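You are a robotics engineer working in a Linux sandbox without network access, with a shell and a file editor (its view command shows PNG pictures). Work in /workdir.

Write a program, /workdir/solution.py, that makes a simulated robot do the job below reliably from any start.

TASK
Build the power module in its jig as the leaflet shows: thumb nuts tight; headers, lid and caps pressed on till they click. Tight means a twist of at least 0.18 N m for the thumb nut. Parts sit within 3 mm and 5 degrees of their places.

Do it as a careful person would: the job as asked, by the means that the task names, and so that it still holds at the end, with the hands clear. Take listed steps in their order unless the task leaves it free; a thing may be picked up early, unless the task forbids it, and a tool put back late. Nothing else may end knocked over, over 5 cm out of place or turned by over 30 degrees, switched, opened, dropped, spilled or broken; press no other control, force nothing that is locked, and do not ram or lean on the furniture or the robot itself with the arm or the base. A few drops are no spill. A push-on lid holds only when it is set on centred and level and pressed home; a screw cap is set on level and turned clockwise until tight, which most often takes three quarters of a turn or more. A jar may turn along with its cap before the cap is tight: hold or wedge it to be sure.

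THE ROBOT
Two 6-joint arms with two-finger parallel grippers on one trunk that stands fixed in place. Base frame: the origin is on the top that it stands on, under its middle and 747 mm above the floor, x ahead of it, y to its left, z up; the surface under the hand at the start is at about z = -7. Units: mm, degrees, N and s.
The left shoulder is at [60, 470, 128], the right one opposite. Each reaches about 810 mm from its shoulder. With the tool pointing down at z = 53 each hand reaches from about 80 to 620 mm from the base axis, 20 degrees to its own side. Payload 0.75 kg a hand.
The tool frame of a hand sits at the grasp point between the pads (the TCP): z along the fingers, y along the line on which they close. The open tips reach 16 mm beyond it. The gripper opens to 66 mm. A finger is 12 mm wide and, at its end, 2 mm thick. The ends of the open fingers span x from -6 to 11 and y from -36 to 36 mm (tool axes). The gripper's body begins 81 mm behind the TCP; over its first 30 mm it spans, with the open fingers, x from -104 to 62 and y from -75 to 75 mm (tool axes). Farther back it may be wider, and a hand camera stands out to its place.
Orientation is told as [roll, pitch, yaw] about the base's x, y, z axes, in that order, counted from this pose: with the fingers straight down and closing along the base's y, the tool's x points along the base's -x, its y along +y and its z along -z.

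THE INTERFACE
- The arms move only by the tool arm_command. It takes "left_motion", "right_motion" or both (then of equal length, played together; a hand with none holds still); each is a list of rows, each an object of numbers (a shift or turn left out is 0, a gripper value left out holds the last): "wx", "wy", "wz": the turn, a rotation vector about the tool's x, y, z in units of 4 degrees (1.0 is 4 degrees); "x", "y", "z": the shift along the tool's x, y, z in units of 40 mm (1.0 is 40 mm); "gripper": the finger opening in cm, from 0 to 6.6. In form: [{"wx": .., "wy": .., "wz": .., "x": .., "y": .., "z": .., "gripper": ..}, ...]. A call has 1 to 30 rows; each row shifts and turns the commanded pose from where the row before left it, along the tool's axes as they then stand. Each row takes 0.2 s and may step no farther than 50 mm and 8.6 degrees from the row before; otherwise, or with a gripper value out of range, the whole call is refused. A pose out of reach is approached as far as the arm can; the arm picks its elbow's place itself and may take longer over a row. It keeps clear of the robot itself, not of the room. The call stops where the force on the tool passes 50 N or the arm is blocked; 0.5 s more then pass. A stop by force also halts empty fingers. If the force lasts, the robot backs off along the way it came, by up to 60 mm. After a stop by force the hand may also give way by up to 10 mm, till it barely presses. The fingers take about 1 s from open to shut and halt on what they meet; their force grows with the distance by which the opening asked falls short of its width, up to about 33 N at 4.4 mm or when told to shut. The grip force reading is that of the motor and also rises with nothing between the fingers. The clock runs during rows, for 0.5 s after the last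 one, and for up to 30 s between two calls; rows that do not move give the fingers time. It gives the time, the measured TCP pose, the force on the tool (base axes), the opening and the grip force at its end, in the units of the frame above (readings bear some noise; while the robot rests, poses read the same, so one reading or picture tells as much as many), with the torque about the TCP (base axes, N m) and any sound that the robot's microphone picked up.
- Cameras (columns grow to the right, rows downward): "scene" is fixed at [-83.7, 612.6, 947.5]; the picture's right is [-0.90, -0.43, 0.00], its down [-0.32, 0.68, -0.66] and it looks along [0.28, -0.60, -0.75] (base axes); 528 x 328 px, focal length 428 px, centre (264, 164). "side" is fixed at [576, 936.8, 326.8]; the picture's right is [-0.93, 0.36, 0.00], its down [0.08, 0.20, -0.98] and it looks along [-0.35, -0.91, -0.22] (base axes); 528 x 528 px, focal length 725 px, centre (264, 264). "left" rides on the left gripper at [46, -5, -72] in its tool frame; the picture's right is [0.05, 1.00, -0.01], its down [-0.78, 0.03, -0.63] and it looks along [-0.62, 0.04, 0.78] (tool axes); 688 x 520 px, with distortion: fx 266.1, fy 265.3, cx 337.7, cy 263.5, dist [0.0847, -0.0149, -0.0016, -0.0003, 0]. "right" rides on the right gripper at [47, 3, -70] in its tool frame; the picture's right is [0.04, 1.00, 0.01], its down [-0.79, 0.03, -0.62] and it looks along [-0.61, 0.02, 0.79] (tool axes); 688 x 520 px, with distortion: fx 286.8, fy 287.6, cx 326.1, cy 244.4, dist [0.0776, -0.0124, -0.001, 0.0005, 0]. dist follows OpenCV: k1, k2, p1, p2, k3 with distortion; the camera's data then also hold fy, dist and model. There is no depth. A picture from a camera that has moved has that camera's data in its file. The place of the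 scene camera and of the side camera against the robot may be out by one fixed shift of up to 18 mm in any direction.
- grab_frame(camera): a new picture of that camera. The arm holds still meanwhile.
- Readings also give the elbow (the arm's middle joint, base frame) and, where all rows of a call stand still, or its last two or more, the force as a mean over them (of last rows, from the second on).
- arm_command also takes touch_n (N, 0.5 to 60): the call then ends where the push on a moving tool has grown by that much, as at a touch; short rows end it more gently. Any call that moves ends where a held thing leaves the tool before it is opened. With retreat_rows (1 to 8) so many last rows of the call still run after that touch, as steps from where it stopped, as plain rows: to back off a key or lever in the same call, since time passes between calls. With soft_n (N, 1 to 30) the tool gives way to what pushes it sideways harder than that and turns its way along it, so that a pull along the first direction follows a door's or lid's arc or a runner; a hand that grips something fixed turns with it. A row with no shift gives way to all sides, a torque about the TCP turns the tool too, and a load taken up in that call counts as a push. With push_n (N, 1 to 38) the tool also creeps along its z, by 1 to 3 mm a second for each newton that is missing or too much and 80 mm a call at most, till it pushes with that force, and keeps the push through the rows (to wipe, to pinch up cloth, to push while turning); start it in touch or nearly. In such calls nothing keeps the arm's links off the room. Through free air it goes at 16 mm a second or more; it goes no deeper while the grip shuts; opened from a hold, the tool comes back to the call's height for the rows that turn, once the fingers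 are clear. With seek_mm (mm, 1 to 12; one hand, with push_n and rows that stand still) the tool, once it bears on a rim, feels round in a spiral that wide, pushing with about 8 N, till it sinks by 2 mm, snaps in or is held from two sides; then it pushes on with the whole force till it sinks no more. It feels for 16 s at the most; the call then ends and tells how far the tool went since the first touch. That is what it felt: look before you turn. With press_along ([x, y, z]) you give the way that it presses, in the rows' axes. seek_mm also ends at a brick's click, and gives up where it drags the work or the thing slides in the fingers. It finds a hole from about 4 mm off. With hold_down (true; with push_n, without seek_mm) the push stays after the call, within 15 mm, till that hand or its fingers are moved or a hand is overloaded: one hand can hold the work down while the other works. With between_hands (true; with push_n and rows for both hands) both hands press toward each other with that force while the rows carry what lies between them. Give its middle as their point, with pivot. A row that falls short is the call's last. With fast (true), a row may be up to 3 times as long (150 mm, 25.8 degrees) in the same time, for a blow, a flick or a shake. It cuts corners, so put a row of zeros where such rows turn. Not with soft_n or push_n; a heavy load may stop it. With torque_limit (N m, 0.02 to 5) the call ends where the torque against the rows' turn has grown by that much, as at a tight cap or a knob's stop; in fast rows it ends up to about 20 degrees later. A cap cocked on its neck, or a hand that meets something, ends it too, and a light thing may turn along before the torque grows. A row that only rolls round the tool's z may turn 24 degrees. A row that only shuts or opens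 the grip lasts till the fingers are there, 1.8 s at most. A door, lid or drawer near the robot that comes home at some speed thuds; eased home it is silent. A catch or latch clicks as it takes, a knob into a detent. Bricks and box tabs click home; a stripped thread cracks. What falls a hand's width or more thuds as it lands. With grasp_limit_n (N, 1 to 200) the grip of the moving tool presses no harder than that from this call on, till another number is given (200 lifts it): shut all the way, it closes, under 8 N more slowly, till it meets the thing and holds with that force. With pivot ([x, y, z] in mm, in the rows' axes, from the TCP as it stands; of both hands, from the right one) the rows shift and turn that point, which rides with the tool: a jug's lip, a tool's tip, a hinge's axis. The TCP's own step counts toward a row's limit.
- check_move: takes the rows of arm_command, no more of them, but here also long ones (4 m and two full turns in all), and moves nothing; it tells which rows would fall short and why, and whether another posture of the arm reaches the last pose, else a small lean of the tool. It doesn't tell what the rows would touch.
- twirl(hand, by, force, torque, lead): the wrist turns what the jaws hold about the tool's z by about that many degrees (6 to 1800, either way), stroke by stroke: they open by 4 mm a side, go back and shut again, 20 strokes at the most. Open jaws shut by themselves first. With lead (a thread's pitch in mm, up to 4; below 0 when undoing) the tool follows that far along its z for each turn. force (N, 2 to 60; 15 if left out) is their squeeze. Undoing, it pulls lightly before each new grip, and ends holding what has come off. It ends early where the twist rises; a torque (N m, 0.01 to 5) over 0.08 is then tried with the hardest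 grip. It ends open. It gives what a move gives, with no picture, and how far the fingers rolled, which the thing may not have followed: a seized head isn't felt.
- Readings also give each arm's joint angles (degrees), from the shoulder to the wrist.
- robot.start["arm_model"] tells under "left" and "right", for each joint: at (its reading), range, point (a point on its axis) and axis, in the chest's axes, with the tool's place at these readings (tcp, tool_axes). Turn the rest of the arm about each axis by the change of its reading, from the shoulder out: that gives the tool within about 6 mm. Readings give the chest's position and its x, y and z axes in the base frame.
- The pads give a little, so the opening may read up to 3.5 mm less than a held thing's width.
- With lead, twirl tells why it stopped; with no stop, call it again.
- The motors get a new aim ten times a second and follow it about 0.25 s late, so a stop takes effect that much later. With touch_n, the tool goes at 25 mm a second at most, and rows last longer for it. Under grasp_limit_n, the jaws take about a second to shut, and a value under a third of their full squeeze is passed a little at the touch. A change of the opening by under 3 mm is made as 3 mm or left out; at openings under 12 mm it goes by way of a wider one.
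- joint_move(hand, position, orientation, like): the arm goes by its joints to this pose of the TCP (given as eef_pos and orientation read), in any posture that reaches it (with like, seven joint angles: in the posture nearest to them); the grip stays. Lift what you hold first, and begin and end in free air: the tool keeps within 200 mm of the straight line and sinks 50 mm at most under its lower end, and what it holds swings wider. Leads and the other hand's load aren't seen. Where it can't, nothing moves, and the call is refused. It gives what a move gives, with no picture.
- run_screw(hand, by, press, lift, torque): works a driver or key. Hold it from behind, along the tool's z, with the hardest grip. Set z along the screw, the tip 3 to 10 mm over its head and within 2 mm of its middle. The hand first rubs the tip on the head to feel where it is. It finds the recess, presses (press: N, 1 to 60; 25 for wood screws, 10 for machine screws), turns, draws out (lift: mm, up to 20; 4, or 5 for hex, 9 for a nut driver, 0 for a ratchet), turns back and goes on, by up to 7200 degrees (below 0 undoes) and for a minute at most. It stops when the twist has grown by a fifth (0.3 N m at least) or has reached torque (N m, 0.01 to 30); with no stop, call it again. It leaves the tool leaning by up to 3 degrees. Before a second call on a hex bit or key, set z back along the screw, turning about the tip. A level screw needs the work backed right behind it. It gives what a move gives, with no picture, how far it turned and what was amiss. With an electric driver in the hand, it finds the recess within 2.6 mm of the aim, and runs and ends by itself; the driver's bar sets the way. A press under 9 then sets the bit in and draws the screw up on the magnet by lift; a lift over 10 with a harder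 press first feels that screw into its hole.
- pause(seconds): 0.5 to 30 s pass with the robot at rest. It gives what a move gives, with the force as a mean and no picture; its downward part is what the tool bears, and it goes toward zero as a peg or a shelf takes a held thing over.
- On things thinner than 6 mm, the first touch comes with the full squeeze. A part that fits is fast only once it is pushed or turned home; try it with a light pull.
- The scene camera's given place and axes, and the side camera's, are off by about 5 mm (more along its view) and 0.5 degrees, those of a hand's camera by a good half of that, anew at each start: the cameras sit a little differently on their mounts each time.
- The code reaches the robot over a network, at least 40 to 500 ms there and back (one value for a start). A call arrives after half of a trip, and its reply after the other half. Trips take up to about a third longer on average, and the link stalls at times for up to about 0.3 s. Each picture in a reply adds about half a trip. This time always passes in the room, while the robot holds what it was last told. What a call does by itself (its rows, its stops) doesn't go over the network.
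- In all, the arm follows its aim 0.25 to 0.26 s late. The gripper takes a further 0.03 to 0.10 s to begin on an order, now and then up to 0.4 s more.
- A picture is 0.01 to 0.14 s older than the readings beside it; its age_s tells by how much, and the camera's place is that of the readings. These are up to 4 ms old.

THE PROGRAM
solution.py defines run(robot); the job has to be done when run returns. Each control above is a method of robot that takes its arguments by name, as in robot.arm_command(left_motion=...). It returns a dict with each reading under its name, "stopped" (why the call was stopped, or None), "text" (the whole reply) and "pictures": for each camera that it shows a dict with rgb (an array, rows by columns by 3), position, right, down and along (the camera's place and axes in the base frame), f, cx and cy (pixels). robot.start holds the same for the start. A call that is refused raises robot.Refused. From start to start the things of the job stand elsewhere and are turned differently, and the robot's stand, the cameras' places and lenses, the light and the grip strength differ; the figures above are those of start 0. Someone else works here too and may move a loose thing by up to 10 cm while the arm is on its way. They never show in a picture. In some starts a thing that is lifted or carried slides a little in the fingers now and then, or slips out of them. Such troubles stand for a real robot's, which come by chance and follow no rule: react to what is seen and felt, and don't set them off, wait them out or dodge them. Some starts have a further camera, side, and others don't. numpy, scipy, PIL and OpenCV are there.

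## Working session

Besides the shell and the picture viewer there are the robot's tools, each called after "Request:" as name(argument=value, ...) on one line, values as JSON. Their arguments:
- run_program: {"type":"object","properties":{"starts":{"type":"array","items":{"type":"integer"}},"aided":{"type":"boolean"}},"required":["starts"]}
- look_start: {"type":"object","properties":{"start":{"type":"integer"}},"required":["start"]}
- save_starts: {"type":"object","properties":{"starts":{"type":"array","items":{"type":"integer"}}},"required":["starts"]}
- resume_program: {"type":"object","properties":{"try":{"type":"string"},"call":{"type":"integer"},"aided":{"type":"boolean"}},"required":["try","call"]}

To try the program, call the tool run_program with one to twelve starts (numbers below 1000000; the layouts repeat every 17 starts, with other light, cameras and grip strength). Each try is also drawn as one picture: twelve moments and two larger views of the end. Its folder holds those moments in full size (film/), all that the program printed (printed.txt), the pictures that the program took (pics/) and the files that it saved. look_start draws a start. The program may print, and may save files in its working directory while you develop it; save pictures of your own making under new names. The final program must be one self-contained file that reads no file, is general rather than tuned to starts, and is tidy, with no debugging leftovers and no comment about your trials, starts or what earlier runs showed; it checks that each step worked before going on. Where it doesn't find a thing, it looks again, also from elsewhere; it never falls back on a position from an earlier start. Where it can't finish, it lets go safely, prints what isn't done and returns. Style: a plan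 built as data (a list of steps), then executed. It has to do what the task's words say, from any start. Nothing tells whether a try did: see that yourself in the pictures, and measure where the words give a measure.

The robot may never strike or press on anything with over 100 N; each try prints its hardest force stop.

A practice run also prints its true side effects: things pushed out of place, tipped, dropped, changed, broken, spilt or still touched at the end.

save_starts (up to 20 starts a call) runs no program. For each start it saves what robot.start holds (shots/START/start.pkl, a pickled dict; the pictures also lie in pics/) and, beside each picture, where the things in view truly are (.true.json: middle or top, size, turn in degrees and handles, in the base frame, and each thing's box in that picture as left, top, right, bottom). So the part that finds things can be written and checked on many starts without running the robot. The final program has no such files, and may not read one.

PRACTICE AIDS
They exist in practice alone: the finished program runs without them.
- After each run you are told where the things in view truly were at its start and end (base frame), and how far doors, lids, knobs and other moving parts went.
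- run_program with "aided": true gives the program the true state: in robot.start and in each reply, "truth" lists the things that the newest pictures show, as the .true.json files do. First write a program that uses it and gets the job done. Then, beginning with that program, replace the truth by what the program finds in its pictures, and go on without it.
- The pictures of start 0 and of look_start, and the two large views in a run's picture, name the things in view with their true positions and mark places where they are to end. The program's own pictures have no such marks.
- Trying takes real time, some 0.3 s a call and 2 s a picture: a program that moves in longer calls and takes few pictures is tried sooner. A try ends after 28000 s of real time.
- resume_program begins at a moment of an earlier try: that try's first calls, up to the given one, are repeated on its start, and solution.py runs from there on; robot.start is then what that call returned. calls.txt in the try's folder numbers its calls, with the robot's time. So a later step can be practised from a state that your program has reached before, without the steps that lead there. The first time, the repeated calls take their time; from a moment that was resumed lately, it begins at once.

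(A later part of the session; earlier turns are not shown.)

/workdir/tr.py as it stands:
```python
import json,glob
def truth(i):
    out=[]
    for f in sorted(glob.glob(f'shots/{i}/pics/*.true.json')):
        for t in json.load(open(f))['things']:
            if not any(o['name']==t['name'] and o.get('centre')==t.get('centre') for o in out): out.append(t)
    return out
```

```bash
cd /workdir; ls runs/002_start0 runs/002_start0/pics; head -c 5000 runs/002_start0/printed.txt; cat runs/002_start0/calls.txt | cut -c1-200 | head -20
```

```text
runs/002_start0:
calls.txt
film
film.png
log.pkl
pics
printed.txt
solution.py

runs/002_start0/pics:
000_left.json
000_left.png
000_right.json
000_right.png
000_scene.json
000_scene.png
000_side.json
000_side.png
002_right.json
002_right.png
007_right.json
007_right.png
009_right.json
009_right.png
011_right.json
011_right.png
014_right.json
014_right.png
016_right.json
016_right.png
018_right.json
018_right.png
021_right.json
021_right.png
022_side.json
022_side.png
024_right.json
024_right.png
027_right.json
027_right.png
029_right.json
029_right.png
031_right.json
031_right.png
034_right.json
034_right.png
036_left.json
036_left.png
039_left.json
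039_left.png
041_left.json
041_left.png
044_left.json
044_left.png
046_left.json
046_left.png
049_left.json
049_left.png
051_left.json
051_left.png
054_left.json
054_left.png
055_side.json
055_side.png
/workdir/runs/002_start0 ['.link', 'solution.py', 'printed.txt', 'pics'] 3.13.15 (main, Aug  5 2026, 12:25:43) [GCC 15.3.0] 2
right [ 300. -300.  270.] err [ 1.5 -0.6 -0.1] [-0.1  0.1  0.3] [5.6, 2.0, 3.2] None 1.8 0.97 []
clock: 1.8
left_eef_pos: [395.7, 471.5, 268.2]
left_orientation: [-0.1, 1.2, -0.1]
left_wrist_force: [-0.1, -0.2, 1.0]
left_mean force: [1.46, -0.11, 1.21]
left_moment: [0.0, 0.06, 0.02]
left_grip_width: 66.0
left_gripper_force: 0.0
left_joint angles: [-0.3, -3.3, 0.0, 86.2, 0.1, 98.3, -0.4]
left_elbow: [102.0, 470.1, 430.9]
right_eef_pos: [301.5, -300.6, 269.9]
right_orientation: [-0.1, 0.1, 0.3]
right_wrist_force: [5.6, 2.0, 3.2]
right_mean force: [5.79, 2.95, 3.79]
right_moment: [-0.04, 0.15, 0.1]
right_grip_width: 66.0
right_gripper_force: 0.1
right_joint angles: [35.1, -11.7, 0.0, 94.8, 0.0, 97.0, 34.7]
right_elbow: [57.9, -470.8, 433.9]
right joints allow a turn about the tool's z of: [140.0, -210.0]
chest position: [-0.1, 0.2, 128.0]
chest axes: [[1.0, 0.0, 0.0], [0.0, 1.0, 0.0], [0.0, 0.0, 1.0]]
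dict_keys(['stopped', 'text', 'clock', 'left_eef_pos', 'left_orientation', 'left_wrist_force', 'left_mean force', 'left_moment', 'left_grip_width', 'left_gripper_force', 'left_joint angles', 'left_elbow', 'right_eef_pos', 'right_orientation', 'right_wrist_force', 'right_mean force', 'right_moment', 'right_grip_width', 'right_gripper_force', 'right_joint angles', 'right_elbow', "right joints allow a turn about the tool's z of", 'chest position', 'chest axes', 'truth', 'pictures'])
pic 0.69
taken
dict_keys(['stopped', 'text', 'taken', 'truth', 'pictures'])
[{'name': 'copper base plate', 'centre': [313.0, 196.0, 8.0], 'size': [156.0, 51.0, 4.0], 'yaw': -92.0, 'tilt': 0, 'foot_top_z': [7.0, 10.0]}, {'name': 'module housing', 'centre': [199.0, 226.0, 7.0], 'size': [156.0, 51.0, 15.0], 'yaw': 133.0, 'tilt': 5, 'foot_top_z': [-7.0, 22.0]}, {'name': 'chip substrate', 'centre': [437.0, -349.0, 10.0], 'size': [29.0, 33.0, 35.0], 'yaw': 180.0, 'tilt': 0, 'foot_top_z': [-7.0, 28.0]}, {'name': 'chip substrate', 'centre': [300.0, -266.0, 16.0], 'size': [29.0, 33.0, 35.0], 'yaw': -151.0, 'tilt': 0, 'foot_top_z': [-2.0, 33.0]}, {'name': 'chip substrate', 'centre': [194.0, -455.0, 13.0], 'size': [29.0, 33.0, 35.0], 'yaw': -128.0, 'tilt': 10, 'foot_top_z': [-8.0, 34.0]}, {'name': 'thumb nut', 'centre': [427.0, -471.0, 5.0], 'size': [25.0, 25.0, 33.0], 'yaw': -18.0, 'tilt': 90, 'foot_top_z': [-7.0, 18.0]}, {'name': 'thumb nut', 'centre': [386.0, -217.0, 5.0], 'size': [25.0, 25.0, 33.0], 'yaw': -141.0, 'tilt': 90, 'foot_top_z': [-7.0, 18.0]}, {'name': 'blue signal header', 'centre': [40.0, -145.0, -4.0], 'size': [17.0, 8.0, 25.0], 'yaw': 38.0, 'tilt': 90, 'foot_top_z': [-7.0, 0.0]}, {'name': 'green signal header', 'centre': [306.0, -328.0, 2.0], 'size': [17.0, 8.0, 25.0], 'yaw': 152.0, 'tilt':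 90, 'foot_top_z': [-2.0, 6.0]}, {'name': 'yellow signal header', 'centre': [0.0, -193.0, -4.0], 'size': [17.0, 8.0, 25.0], 'yaw': 30.0, 'tilt': 90, 'foot_top_z': [-7.0, 0.0]}, {'name': 'module lid', 'centre': [448.0, 82.0, 4.0], 'size': [106.0, 39.0, 14.0], 'yaw': -96.0, 'tilt': 5, 'foot_top_z': [-8.0, 16.0]}, {'name': 'terminal cap', 'centre': [59.0, -305.0, -1.0], 'size': [18.0, 18.0, 14.0], 'yaw': -160.0, 'tilt': 0, 'foot_top_z': [-7.0, 6.0]}, {'name': 'terminal cap', 'centre': [163.0, -97.0, -1.0], 'size': [18.0, 18.0, 14.0], 'yaw': -75.0, 'tilt': 0, 'foot_top_z': [-7.0, 6.0]}, {'name': 'terminal cap', 'centre': [75.0, -53.0, -1.0], 'size': [18.0, 18.0, 14.0], 'yaw': -23.0, 'tilt': 0, 'foot_top_z': [-7.0, 6.0]}, {'name': 'leaflet', 'centre': [573.0, -106.0, 125.0], 'size': [420.0, 193.0, 265.0], 'yaw': -102.0, 'tilt': 0, 'foot_top_z': [-7.0, 258.0]}]
right [ 300. -300.  270.] err [ 1.5 -0.6 -0.1] [-0.1  0.1  0.3] [5.6, 2.6, 4.2] None 3.4 0.58 []
right [ 300. -300.  270.] err [ 1.5 -0.6 -0.1] [-0.1  0.1  0.3] [5.4, 2.2, 4.2] None 4.7 0.55 []
right [380. -70. 200.] err [ 0.2 -0.8 -4.1] [-0.8  0.2  0.1] [-5.8, -12.5, -4.3] None 7.6 1.27 []
pic 0.7
right [ 420. -190.  110.] err [ 0.   1.6 -5.4] [-0.6  0.4 -0.2] [7.4, 7.8, -1.2] None 10.2 1.07 []
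pic 0.6
right [ 460. -190.  180.] err [-2.6  1.3 -2. ] [-0.4  0.2  0.1] [-7.3, -7.3, -3.2] None 12.1 0.78 []
pic 0.61
right [490. -30. 180.] err [ -2.8 -18.6  -0.7] [-0.1 -0.1 -0.4] [-3.7, -4.7, -1.1] None 14.4 1.03 []
pic 0.68
right [450.   0. 110.] err [ -3.1 -21.3 -20.7] [-2.3  1.2  0.2] [-0.7, -2.4, -3.6] None 16.4 0.77 []
pic 0.6
right [ 300. -100.  150.] err [ -2.4 -13.7  -8. ] [-1.2 -0.4  0.2] [5.5, 9.6, 0.2] None 19.2 1.19 []
pic 0.69
right [260. -80.  60.] err [  0.3 -18.3  -0.2] [-0.3 -0.9  0.3] [1.8, 2.2, 2.8] None 21.4 0.88 []
pic 0.67
pic 0.47
right [280. -80.  60.] err [ -4.3 -20.7  -2.8] [-0.8 -0.4  0. ] [-7.7, -7.2, -0.2] None 23.8 0.91 []
pic 0.62
right [ 300. -266.   70.] err [ -2.1 -16.8  -3.5] [-0.3 -0.1  0.1] [5.7, 4.6, 0.0] None 26.6 1.15 []
pic 0.7
right [ 340. -340.   60.] err [ -1.8 -16.    2.8] [ 0.2 -0.8  0.2] [0.9, 2.1, 3.7] None 28.6 0.89 []
pic 0.661 1.8 s arm_command
2 2.0 s grab_frame
3 3.4 s arm_command
4 4.7 s arm_command
5 7.6 s arm_command
6 7.8 s grab_frame
7 10.2 s arm_command
8 10.3 s grab_frame
9 12.1 s arm_command
10 12.3 s grab_frame
11 14.4 s arm_command
12 14.6 s grab_frame
13 16.4 s arm_command
14 16.6 s grab_frame
15 19.2 s arm_command
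16 19.4 s grab_frame
17 21.4 s arm_command
18 21.6 s grab_frame
19 21.8 s grab_frame
20 23.8 s arm_command
```

View /workdir/runs/002_start0/film.png

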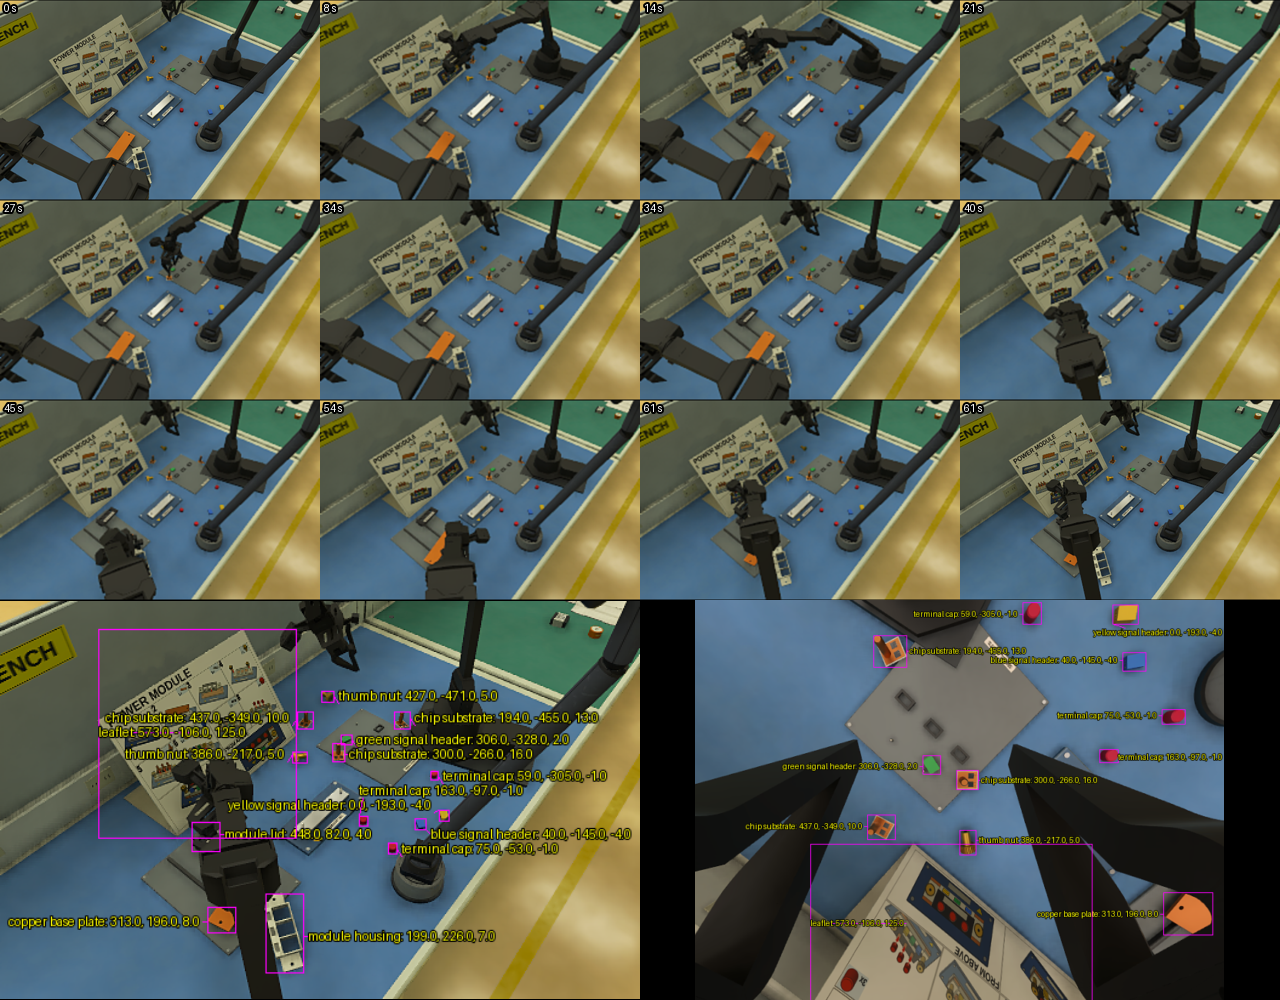

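```bash
cd /workdir; cat > mont.py <<'E'
import sys,cv2,numpy as np,glob
def mont(files,out,cols=2,scale=1.0,rot=True,crop=None):
    ims=[]
    for f in files:
        im=cv2.imread(f) if isinstance(f,str) else f
        if rot and im.shape[1]==688: im=im[::-1,::-1].copy()
        if im.shape[:2]!=(520,688) and isinstance(f,str):
            c=np.zeros((520,688,3),np.uint8); c[:min(520,im.shape[0]),:min(688,im.shape[1])]=im[:520,:688]; im=c
        if crop: im=im[crop[1]:crop[3],crop[0]:crop[2]]
        im=cv2.resize(im,None,fx=scale,fy=scale,interpolation=cv2.INTER_CUBIC if scale>1 else cv2.INTER_AREA)
        if isinstance(f,str): cv2.putText(im,f.split('/')[-1][:-4],(3,16),0,0.55,(0,255,255),1)
        ims.append(im)
    while len(ims)%cols: ims.append(np.zeros_like(ims[0]))
    cv2.imwrite(out,np.vstack([np.hstack(ims[k:k+cols]) for k in range(0,len(ims),cols)]))
if __name__=='__main__':
    run,cols,scale=sys.argv[1],int(sys.argv[2]),float(sys.argv[3])
    d=glob.glob(f'runs/{run}*')[0]
    mont([glob.glob(f'{d}/pics/{int(n):03d}_*.png')[0] for n in sys.argv[4:]],'v/m.png',cols,scale)
E
python3 mont.py 002 2 1.4 7 9 11 14
```

```text
(no output)
```

View /workdir/v/m.png

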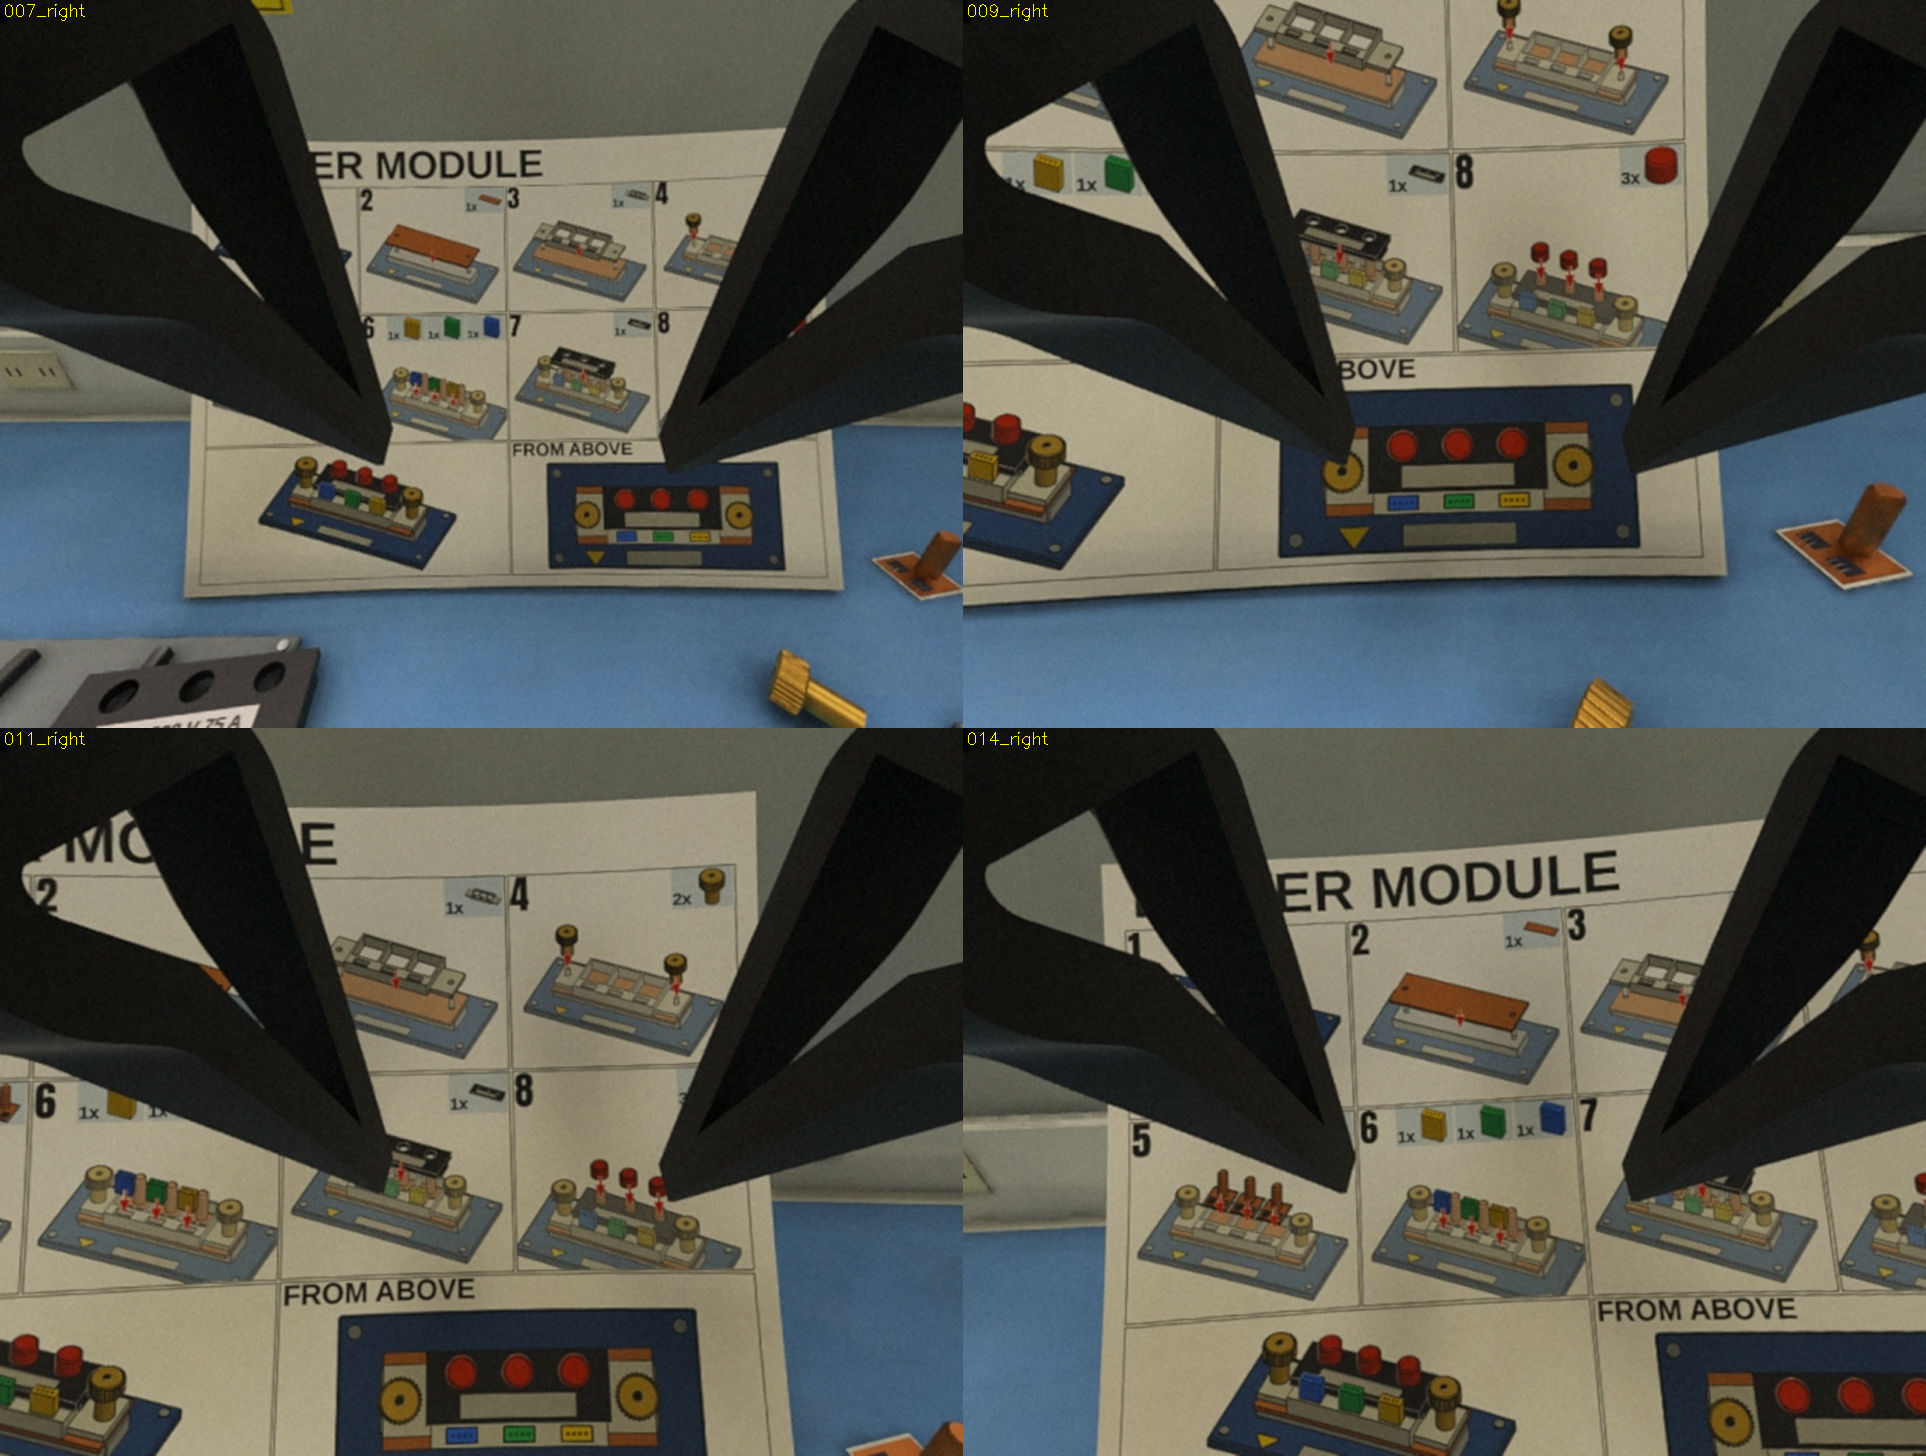

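```bash
cd /workdir; python3 mont.py 002 2 1.4 21 24 27 29; cp v/m.png v/m1.png;  python3 mont.py 002 2 1.4 41 44 49 54
```

```text
(no output)
```

View /workdir/v/m1.png

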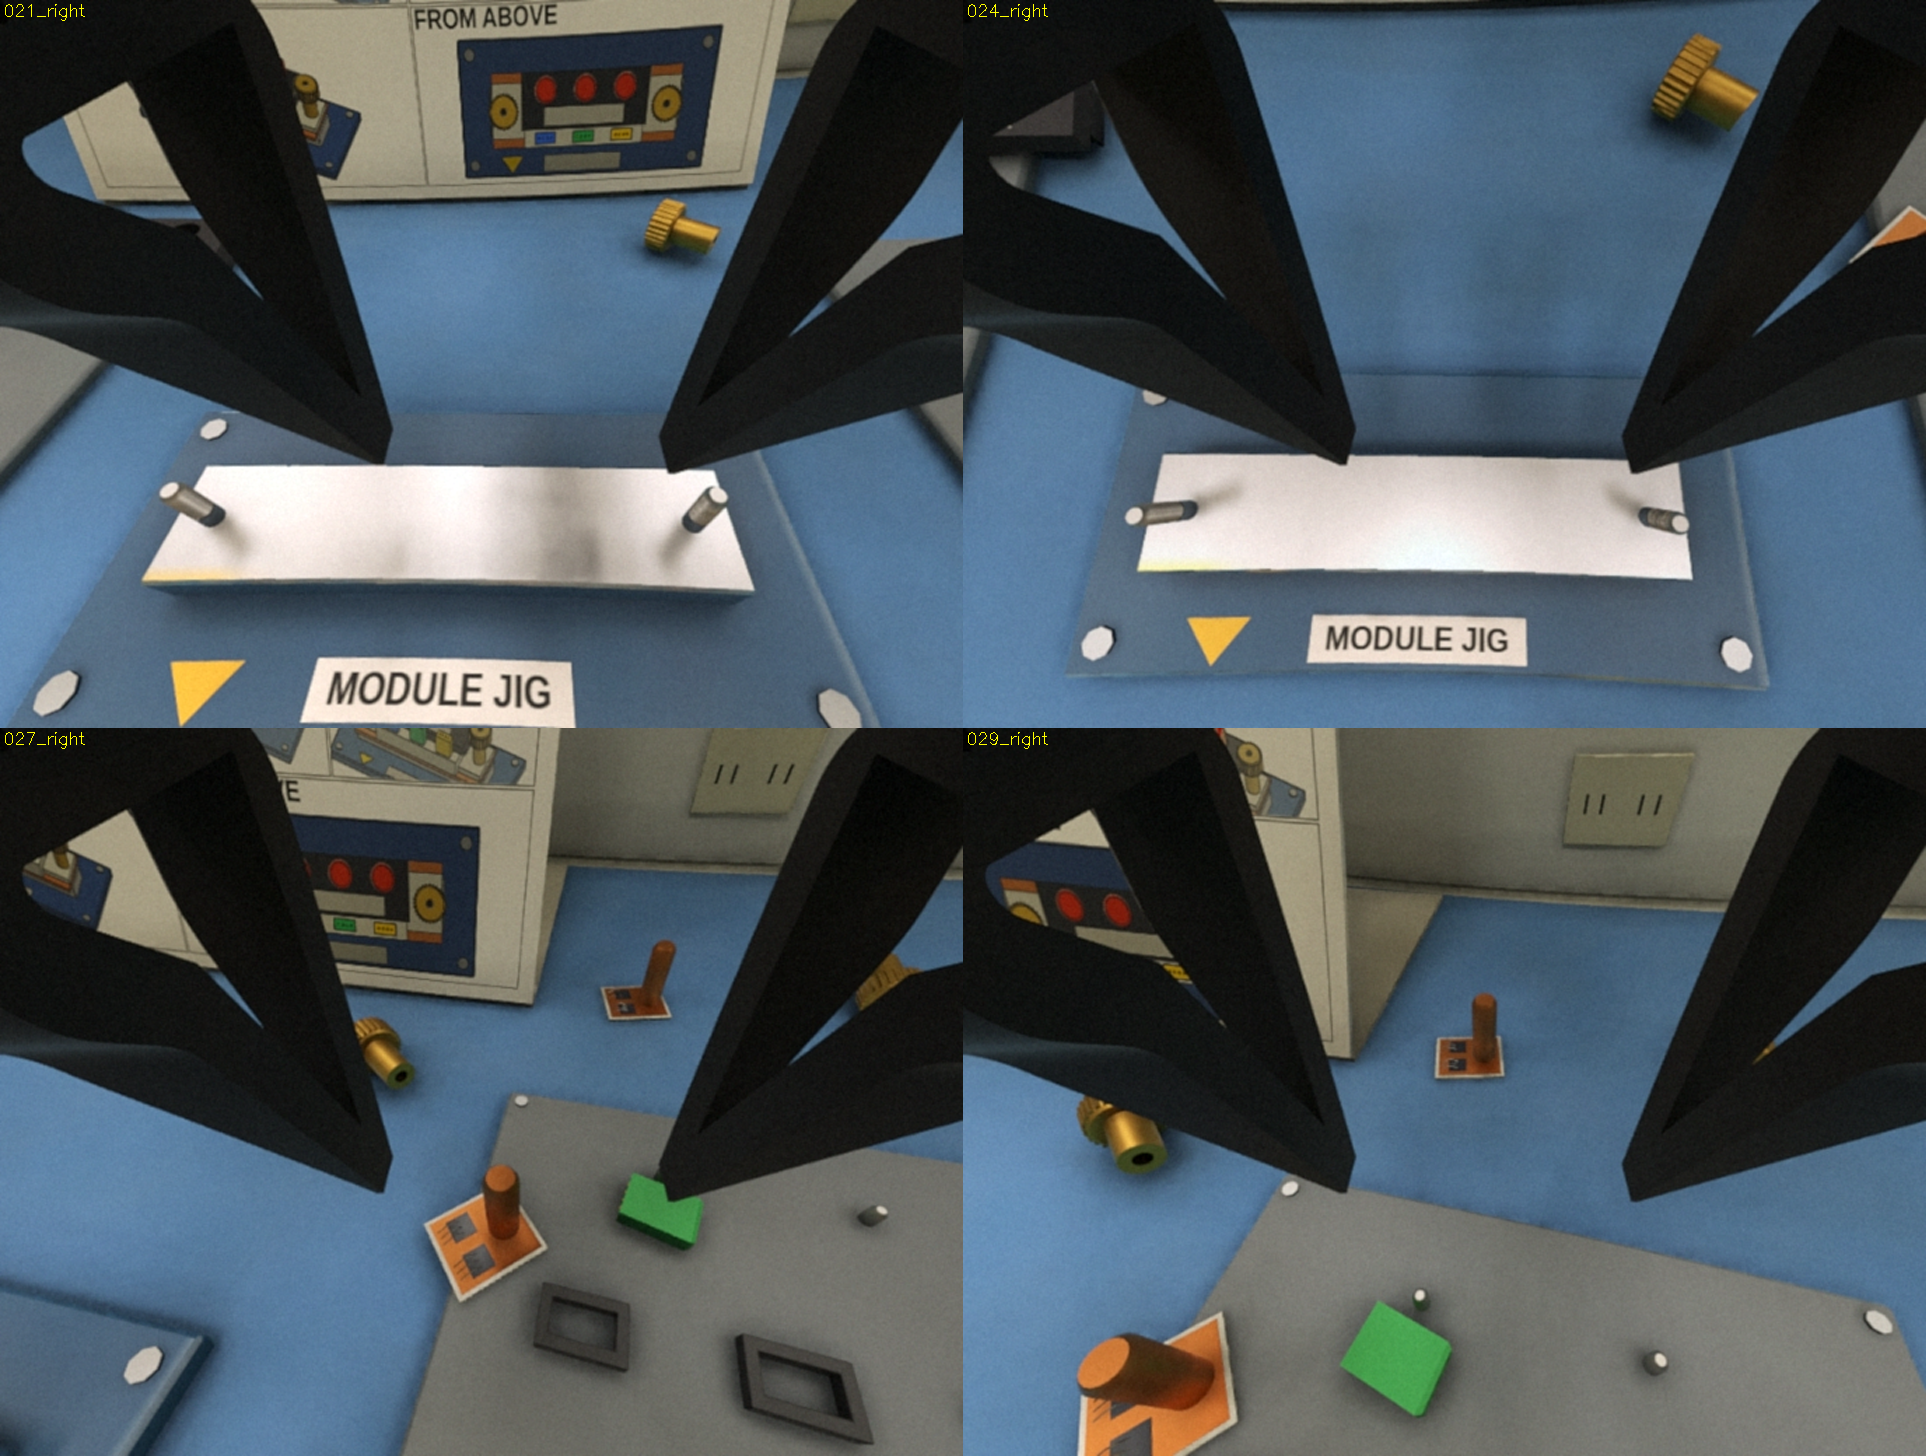

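View /workdir/v/m.png

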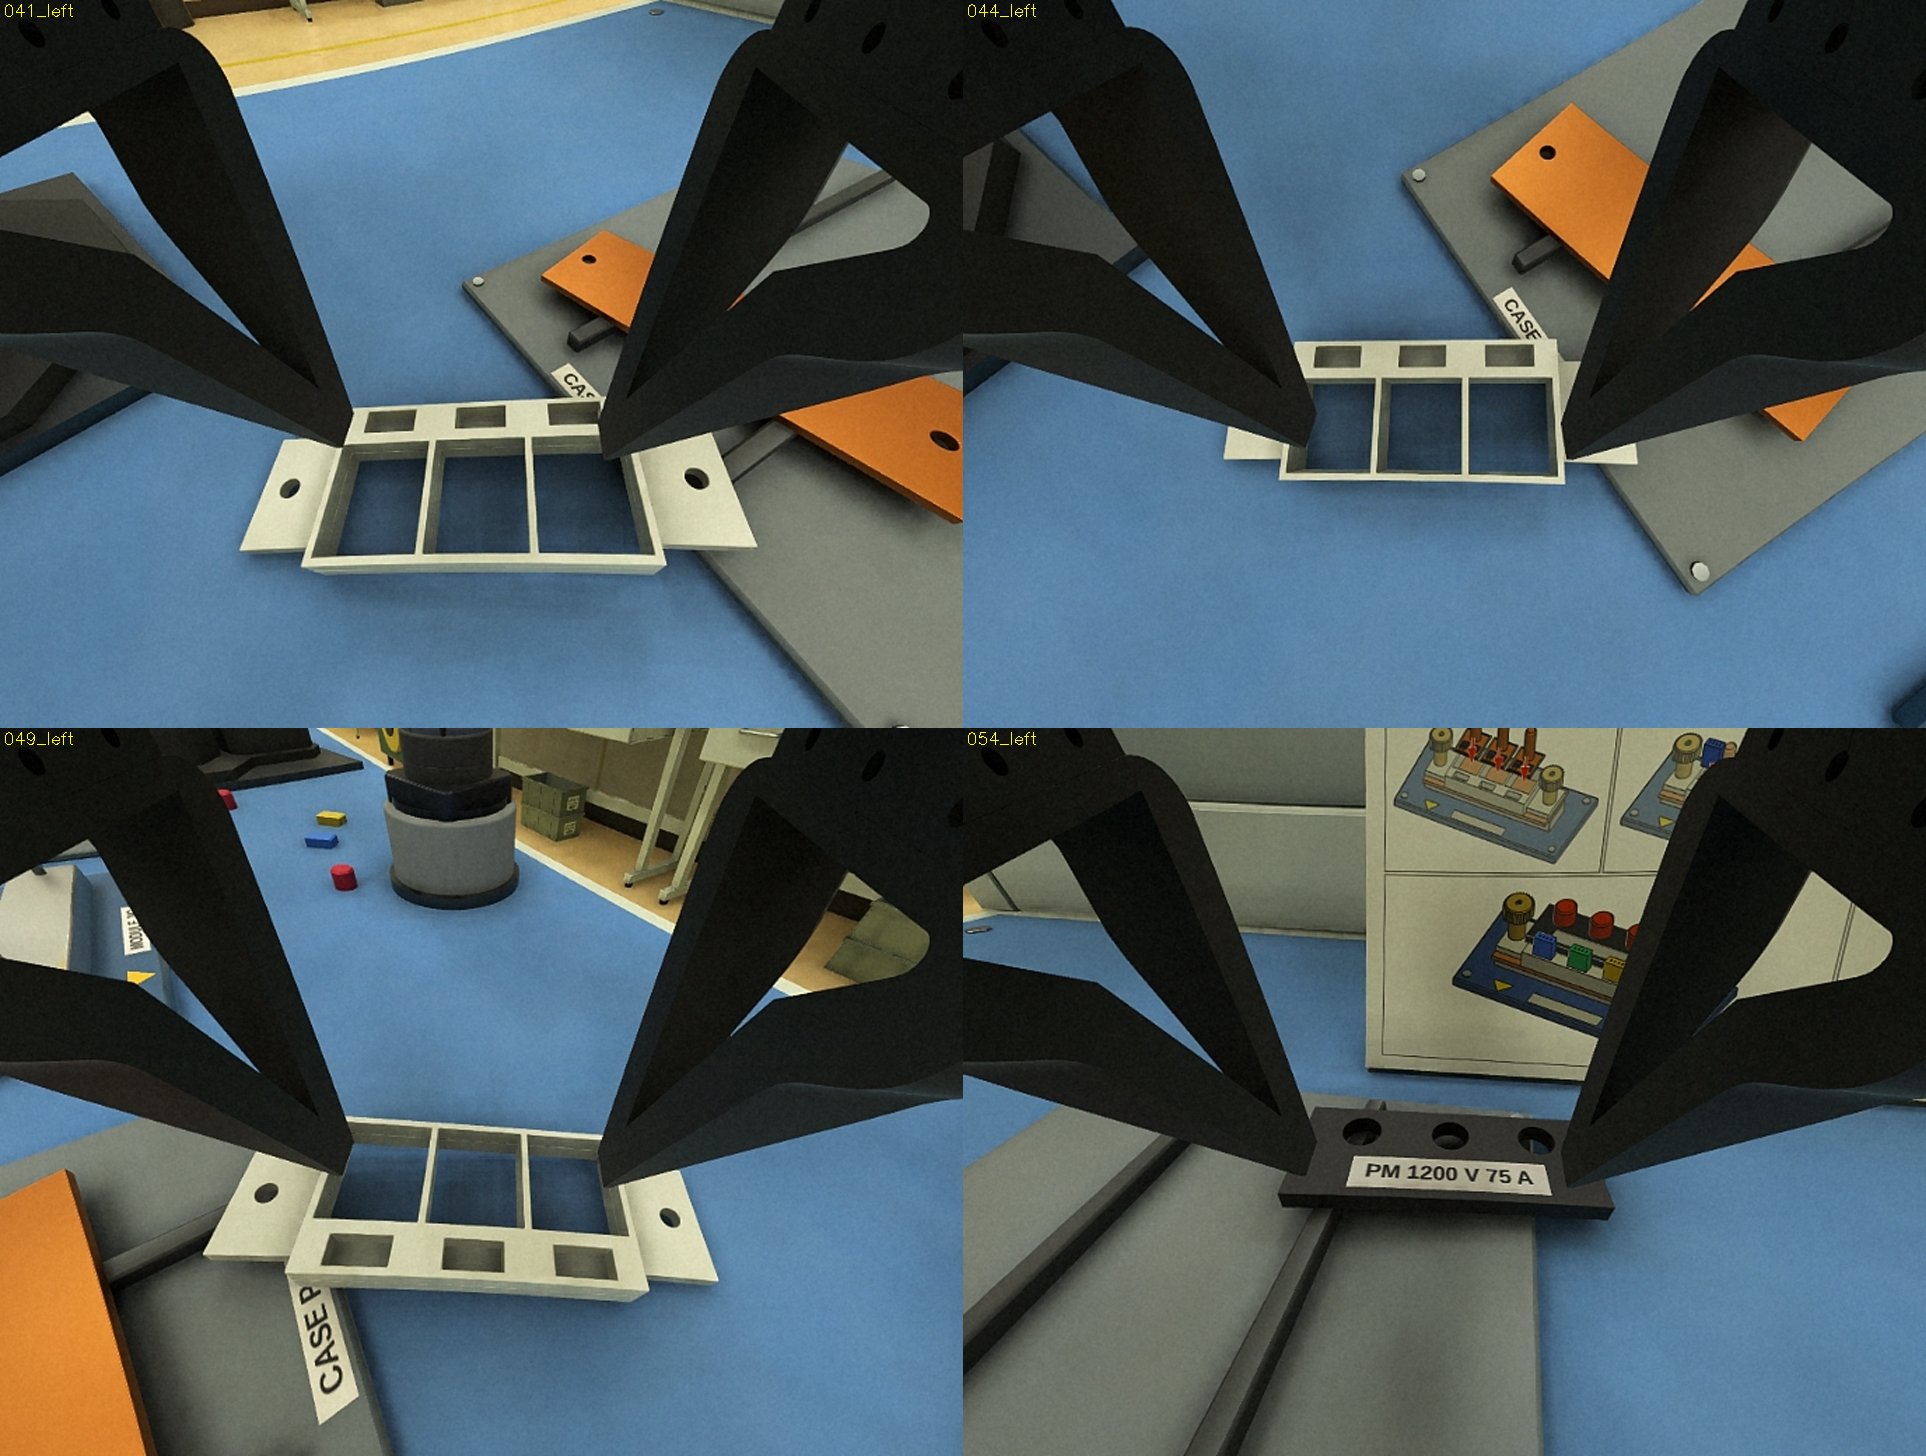

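```bash
cd /workdir
cat > kin.py <<'E'
import numpy as np, cv2
from scipy.spatial.transform import Rotation as Rot
DOWN=np.diag([-1.,1,-1])
def rot(v): return cv2.Rodrigues(np.asarray(v,float))[0]
def rotvec(R): return Rot.from_matrix(R).as_rotvec()
def rpy(r,p,y): return Rot.from_euler('xyz',[r,p,y],degrees=True).as_matrix()@DOWN
def pose(R=np.eye(3),p=(0,0,0)):
    T=np.eye(4);T[:3,:3]=R;T[:3,3]=p;return T
def inv(T): return pose(T[:3,:3].T,-T[:3,:3].T@T[:3,3])
def Rx(a): return rot([a,0,0])
def Ry(a): return rot([0,a,0])
def Rz(a): return rot([0,0,a])
def apply(T,P): return np.asarray(P)@T[:3,:3].T+T[:3,3]
UP=np.array([59.55,0,300.]);FORE=300.;HAND=199.75
SH={'left':np.array([59.9,470.2,128.]),'right':np.array([59.9,-469.8,128.])}
SG={'left':np.array([-1,1,1,-1,1,-1.]),'right':np.ones(6)}
def joints(r,h): return np.radians(np.delete(r[h+'_joint angles'],2))*SG[h]
def chain(h,q):
    p=SH[h];R=np.eye(3);P=[];A=[]
    for j,(ax,step) in enumerate([(2,None),(1,UP),(1,(0,0,FORE)),(2,None),(1,(0,0,HAND)),(2,None)]):
        P.append(p);A.append(R[:,ax]);R=R@rot(np.eye(3)[ax]*q[j])
        if step is not None: p=p+R@step
    return pose(R,p),np.array(P),np.array(A)
def fk(h,q): return chain(h,q)[0]
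def jac(h,q):
    T,P,A=chain(h,q); return np.vstack([np.cross(A,T[:3,3]-P).T,A.T])
def ik(h,T):
    w=T[:3,3]-HAND*T[:3,2]-SH[h];L=np.linalg.norm(UP);o=np.arctan2(UP[0],UP[2])
    q0=np.arctan2(w[1],w[0]);r=np.hypot(w[0],w[1]);d=np.linalg.norm(w)
    c=(d*d-L*L-FORE**2)/(2*L*FORE)
    if abs(c)>1: return None
    e=np.arccos(c);a=np.arctan2(r,w[2])-np.arctan2(FORE*np.sin(e),L+FORE*c)
    M=(Rz(q0)@Ry(a+e)).T@T[:3,:3]
    return np.array([q0,a-o,e+o,np.arctan2(M[1,2],M[0,2]),np.arccos(M[2,2]),np.arctan2(M[2,1],-M[2,0])])
def read(r,h): return pose(rpy(*r[h+'_orientation']),r[h+'_eef_pos'])
def campose(p):
    U,_,V=np.linalg.svd(np.array([p['right'],p['down'],p['along']]).T); return pose(U@V,p['position'])
def KD(p): return np.array([[p['f'],0,p['cx']],[0,p.get('fy',p['f']),p['cy']],[0,0,1]]),np.array(p.get('dist',np.zeros(5)),float)
def rays(p,uv):
    K,D=KD(p);n=cv2.undistortPointsIter(np.array(uv,float).reshape(-1,1,2),K,D,None,None,(3,50,1e-9)).reshape(-1,2)
    return np.c_[n,np.ones(len(n))]
def onplane(p,uv,z,C=None):
    C=campose(p) if C is None else C
    d=rays(p,uv)@C[:3,:3].T; return C[:3,3]+d*((z-C[2,3])/d[:,2:])
def rows_to(A,B,g=None,step=30,turn=7):
    rv=rotvec(A[:3,:3].T@B[:3,:3]);dp=B[:3,3]-A[:3,3]
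    n=int(max(np.ceil(np.linalg.norm(dp)/step),np.ceil(np.degrees(np.linalg.norm(rv))/turn),1))
    rows=[];R=A[:3,:3]
    for i in range(n):
        d=R.T@dp/n/40;w=np.degrees(rv)/n/4
        rows.append(dict(x=d[0],y=d[1],z=d[2],wx=w[0],wy=w[1],wz=w[2]))
        if g is not None: rows[-1]['gripper']=g/10
        R=R@rot(rv/n)
    return rows
E
python3 -c "
from kin import *
import pickle
np.set_printoptions(precision=2,suppress=True,linewidth=200)
L=pickle.load(open('runs/002_start0/log.pkl','rb'))
for r in L[::3]:
    if 'clock' in r:
        for h in ('left','right'):
            T=read(r,h);q=joints(r,h);D=inv(fk(h,q))@T
            print(h,D[:3,3],np.degrees(rotvec(D[:3,:3])),np.degrees(ik(h,T)-q),end=' | ')
        print()
s=pickle.load(open('shots/0/start.pkl','rb'))
print(onplane(s['pictures']['scene'],[[443/1.75,329/1.75],[488/1.75,279/1.75]],15))
print(onplane(s['pictures']['scene'],np.array([[205,403],[318,305],[434,406],[458,209],[522,155],[563,270]])/1.75,-2))
"
cat > solution.py <<'E'
import sys; sys.path.insert(0,'/workdir')
import pickle,time
from kin import *
np.set_printoptions(precision=2,suppress=True,linewidth=200)
LOG=[]
def run(robot):
    last=robot.start
    cmd={h:read(last,h) for h in ('left','right')}
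    def go(h,T,g=None,hold=2):
        nonlocal last
        rows=rows_to(cmd[h],T,g,40,8)+[dict(x=0)]*hold
        for k in range(0,len(rows),30): last=robot.arm_command(**{h+'_motion':rows[k:k+30]})
        cmd[h]=T
        if last['stopped']: print(last['stopped'])
        LOG.append(dict(h=h,cmd=T,r=last))
    def pic(c):
        LOG[-1].setdefault('pics',{})[c]=robot.grab_frame(camera=c)['pictures'][c]
    rng=np.random.default_rng(0)
    print(robot.check_move(right_motion=[dict(x=0.1)]))
    print(robot.check_move(right_motion=[dict(x=-20)]))
    for h,tray in (('right',[250,-340,0]),('left',[380,200,0])):
        home=cmd[h]
        pic_n=0
        while pic_n<60:
            c=np.array([245,-80,10.]) if pic_n<40 else np.array(tray,float)
            az=np.arctan2(*(c-SH[h])[1::-1])
            R=Rz(az+rng.uniform(-1.7,1.7))@Ry(rng.uniform(-0.2,0.8))@Rx(rng.uniform(-0.3,0.3))@DOWN
            d=rng.uniform(150,300)
            p=c+rng.normal(0,15,3)*[1,1,0]-R@(np.array([46,0,-72])+d*np.array([-0.3,0,0.95]))
            T=pose(R,p);q=ik(h,T)
            if q is None or q[2]<np.radians(35) or not .35<q[4]<2.1 or abs(q[3])>1.6 or abs(q[5])>2.8 or p[2]<75: continue
            w=p-200*R[:,2]
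            if np.hypot(w[0],w[1])<200 or w[0]>420 or p[0]>400 or np.hypot(*(w-SH[h])[:2])<200: continue
            go(h,T);pic(h);pic_n+=1
        T=pose(rpy(0,0,0),[250,-80 if h=='right' else 60,120]);go(h,T);pic(h)
        for i in range(50):
            q=ik(h,T)+np.radians(rng.normal(0,0.7,6))
            go(h,fk(h,q))
            if i<20: pic(h)
        go(h,T)
        for g in (50,40,30,20,10,0,66): go(h,T,g,4);pic(h);pic('side')
        go(h,pose(T[:3,:3],T[:3,3]+[0,0,100]))
        go(h,home)
    pickle.dump(LOG,open('log.pkl','wb'))
E
```

```text
left [-0.11 -0.11  0.1 ] [-0.01  0.   -0.01] [-0.02  0.02 -0.    0.01 -0.02 -0.04] | right [-0.28 -0.4   0.23] [0.04 0.02 0.1 ] [-0.08  0.02  0.02 -0.03 -0.01  0.02] | 
left [-0.21 -0.11  0.1 ] [-0.01  0.   -0.01] [-0.02  0.04 -0.02  0.01 -0.01 -0.04] | right [-0.28 -0.4   0.23] [0.04 0.02 0.1 ] [-0.08  0.02  0.02 -0.03 -0.01  0.02] | 
left [-0.21 -0.11  0.1 ] [-0.01  0.   -0.01] [-0.02  0.04 -0.02  0.01 -0.01 -0.04] | right [-0.43 -0.07  0.05] [-0.05 -0.12  0.11] [-0.02 -0.03  0.05 -0.12 -0.11  0.16] | 
left [-0.21 -0.11  0.1 ] [-0.01  0.   -0.01] [-0.02  0.04 -0.02  0.01 -0.01 -0.04] | right [-0.02  0.2  -0.4 ] [-0.12 -0.06  0.01] [ 0.02 -0.12  0.16 -0.02 -0.17  0.05] | 
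left [-0.21 -0.11  0.1 ] [-0.01  0.   -0.01] [-0.02  0.04 -0.02  0.01 -0.01 -0.04] | right [-0.32 -0.26 -0.18] [-0.02 -0.1   0.06] [-0.05 -0.06  0.03 -0.05 -0.06  0.05] | 
left [-0.21 -0.11  0.1 ] [-0.01  0.   -0.01] [-0.02  0.04 -0.02  0.01 -0.01 -0.04] | right [ 0.01 -0.5  -0.09] [ 0.04 -0.02  0.1 ] [-0.05 -0.   -0.02 -0.08  0.01  0.01] | 
left [0.11 0.04 0.23] [-0.01 -0.04 -0.04] [-0.05  0.04  0.01  0.04 -0.03 -0.11] | right [ 0.01 -0.5  -0.09] [ 0.04 -0.02  0.1 ] [-0.05 -0.   -0.02 -0.08  0.01  0.01] | 
left [-0.14 -0.17  0.26] [ 0.14 -0.02 -0.09] [ 0.    0.09 -0.04 -0.07  0.09 -0.05] | right [ 0.06 -0.5  -0.18] [ 0.04 -0.02  0.1 ] [-0.05 -0.   -0.04 -0.08  0.03  0.01] | 
[[ 255.2   -32.48   15.  ]
 [ 234.15 -159.65   15.  ]]
[[ 519.08  231.91   -2.  ]
 [ 470.24   -0.85   -2.  ]
 [ 209.4    90.92   -2.  ]
 [ 361.3  -309.1    -2.  ]
 [ 313.88 -505.87   -2.  ]
 [ 131.78 -247.97   -2.  ]]
```

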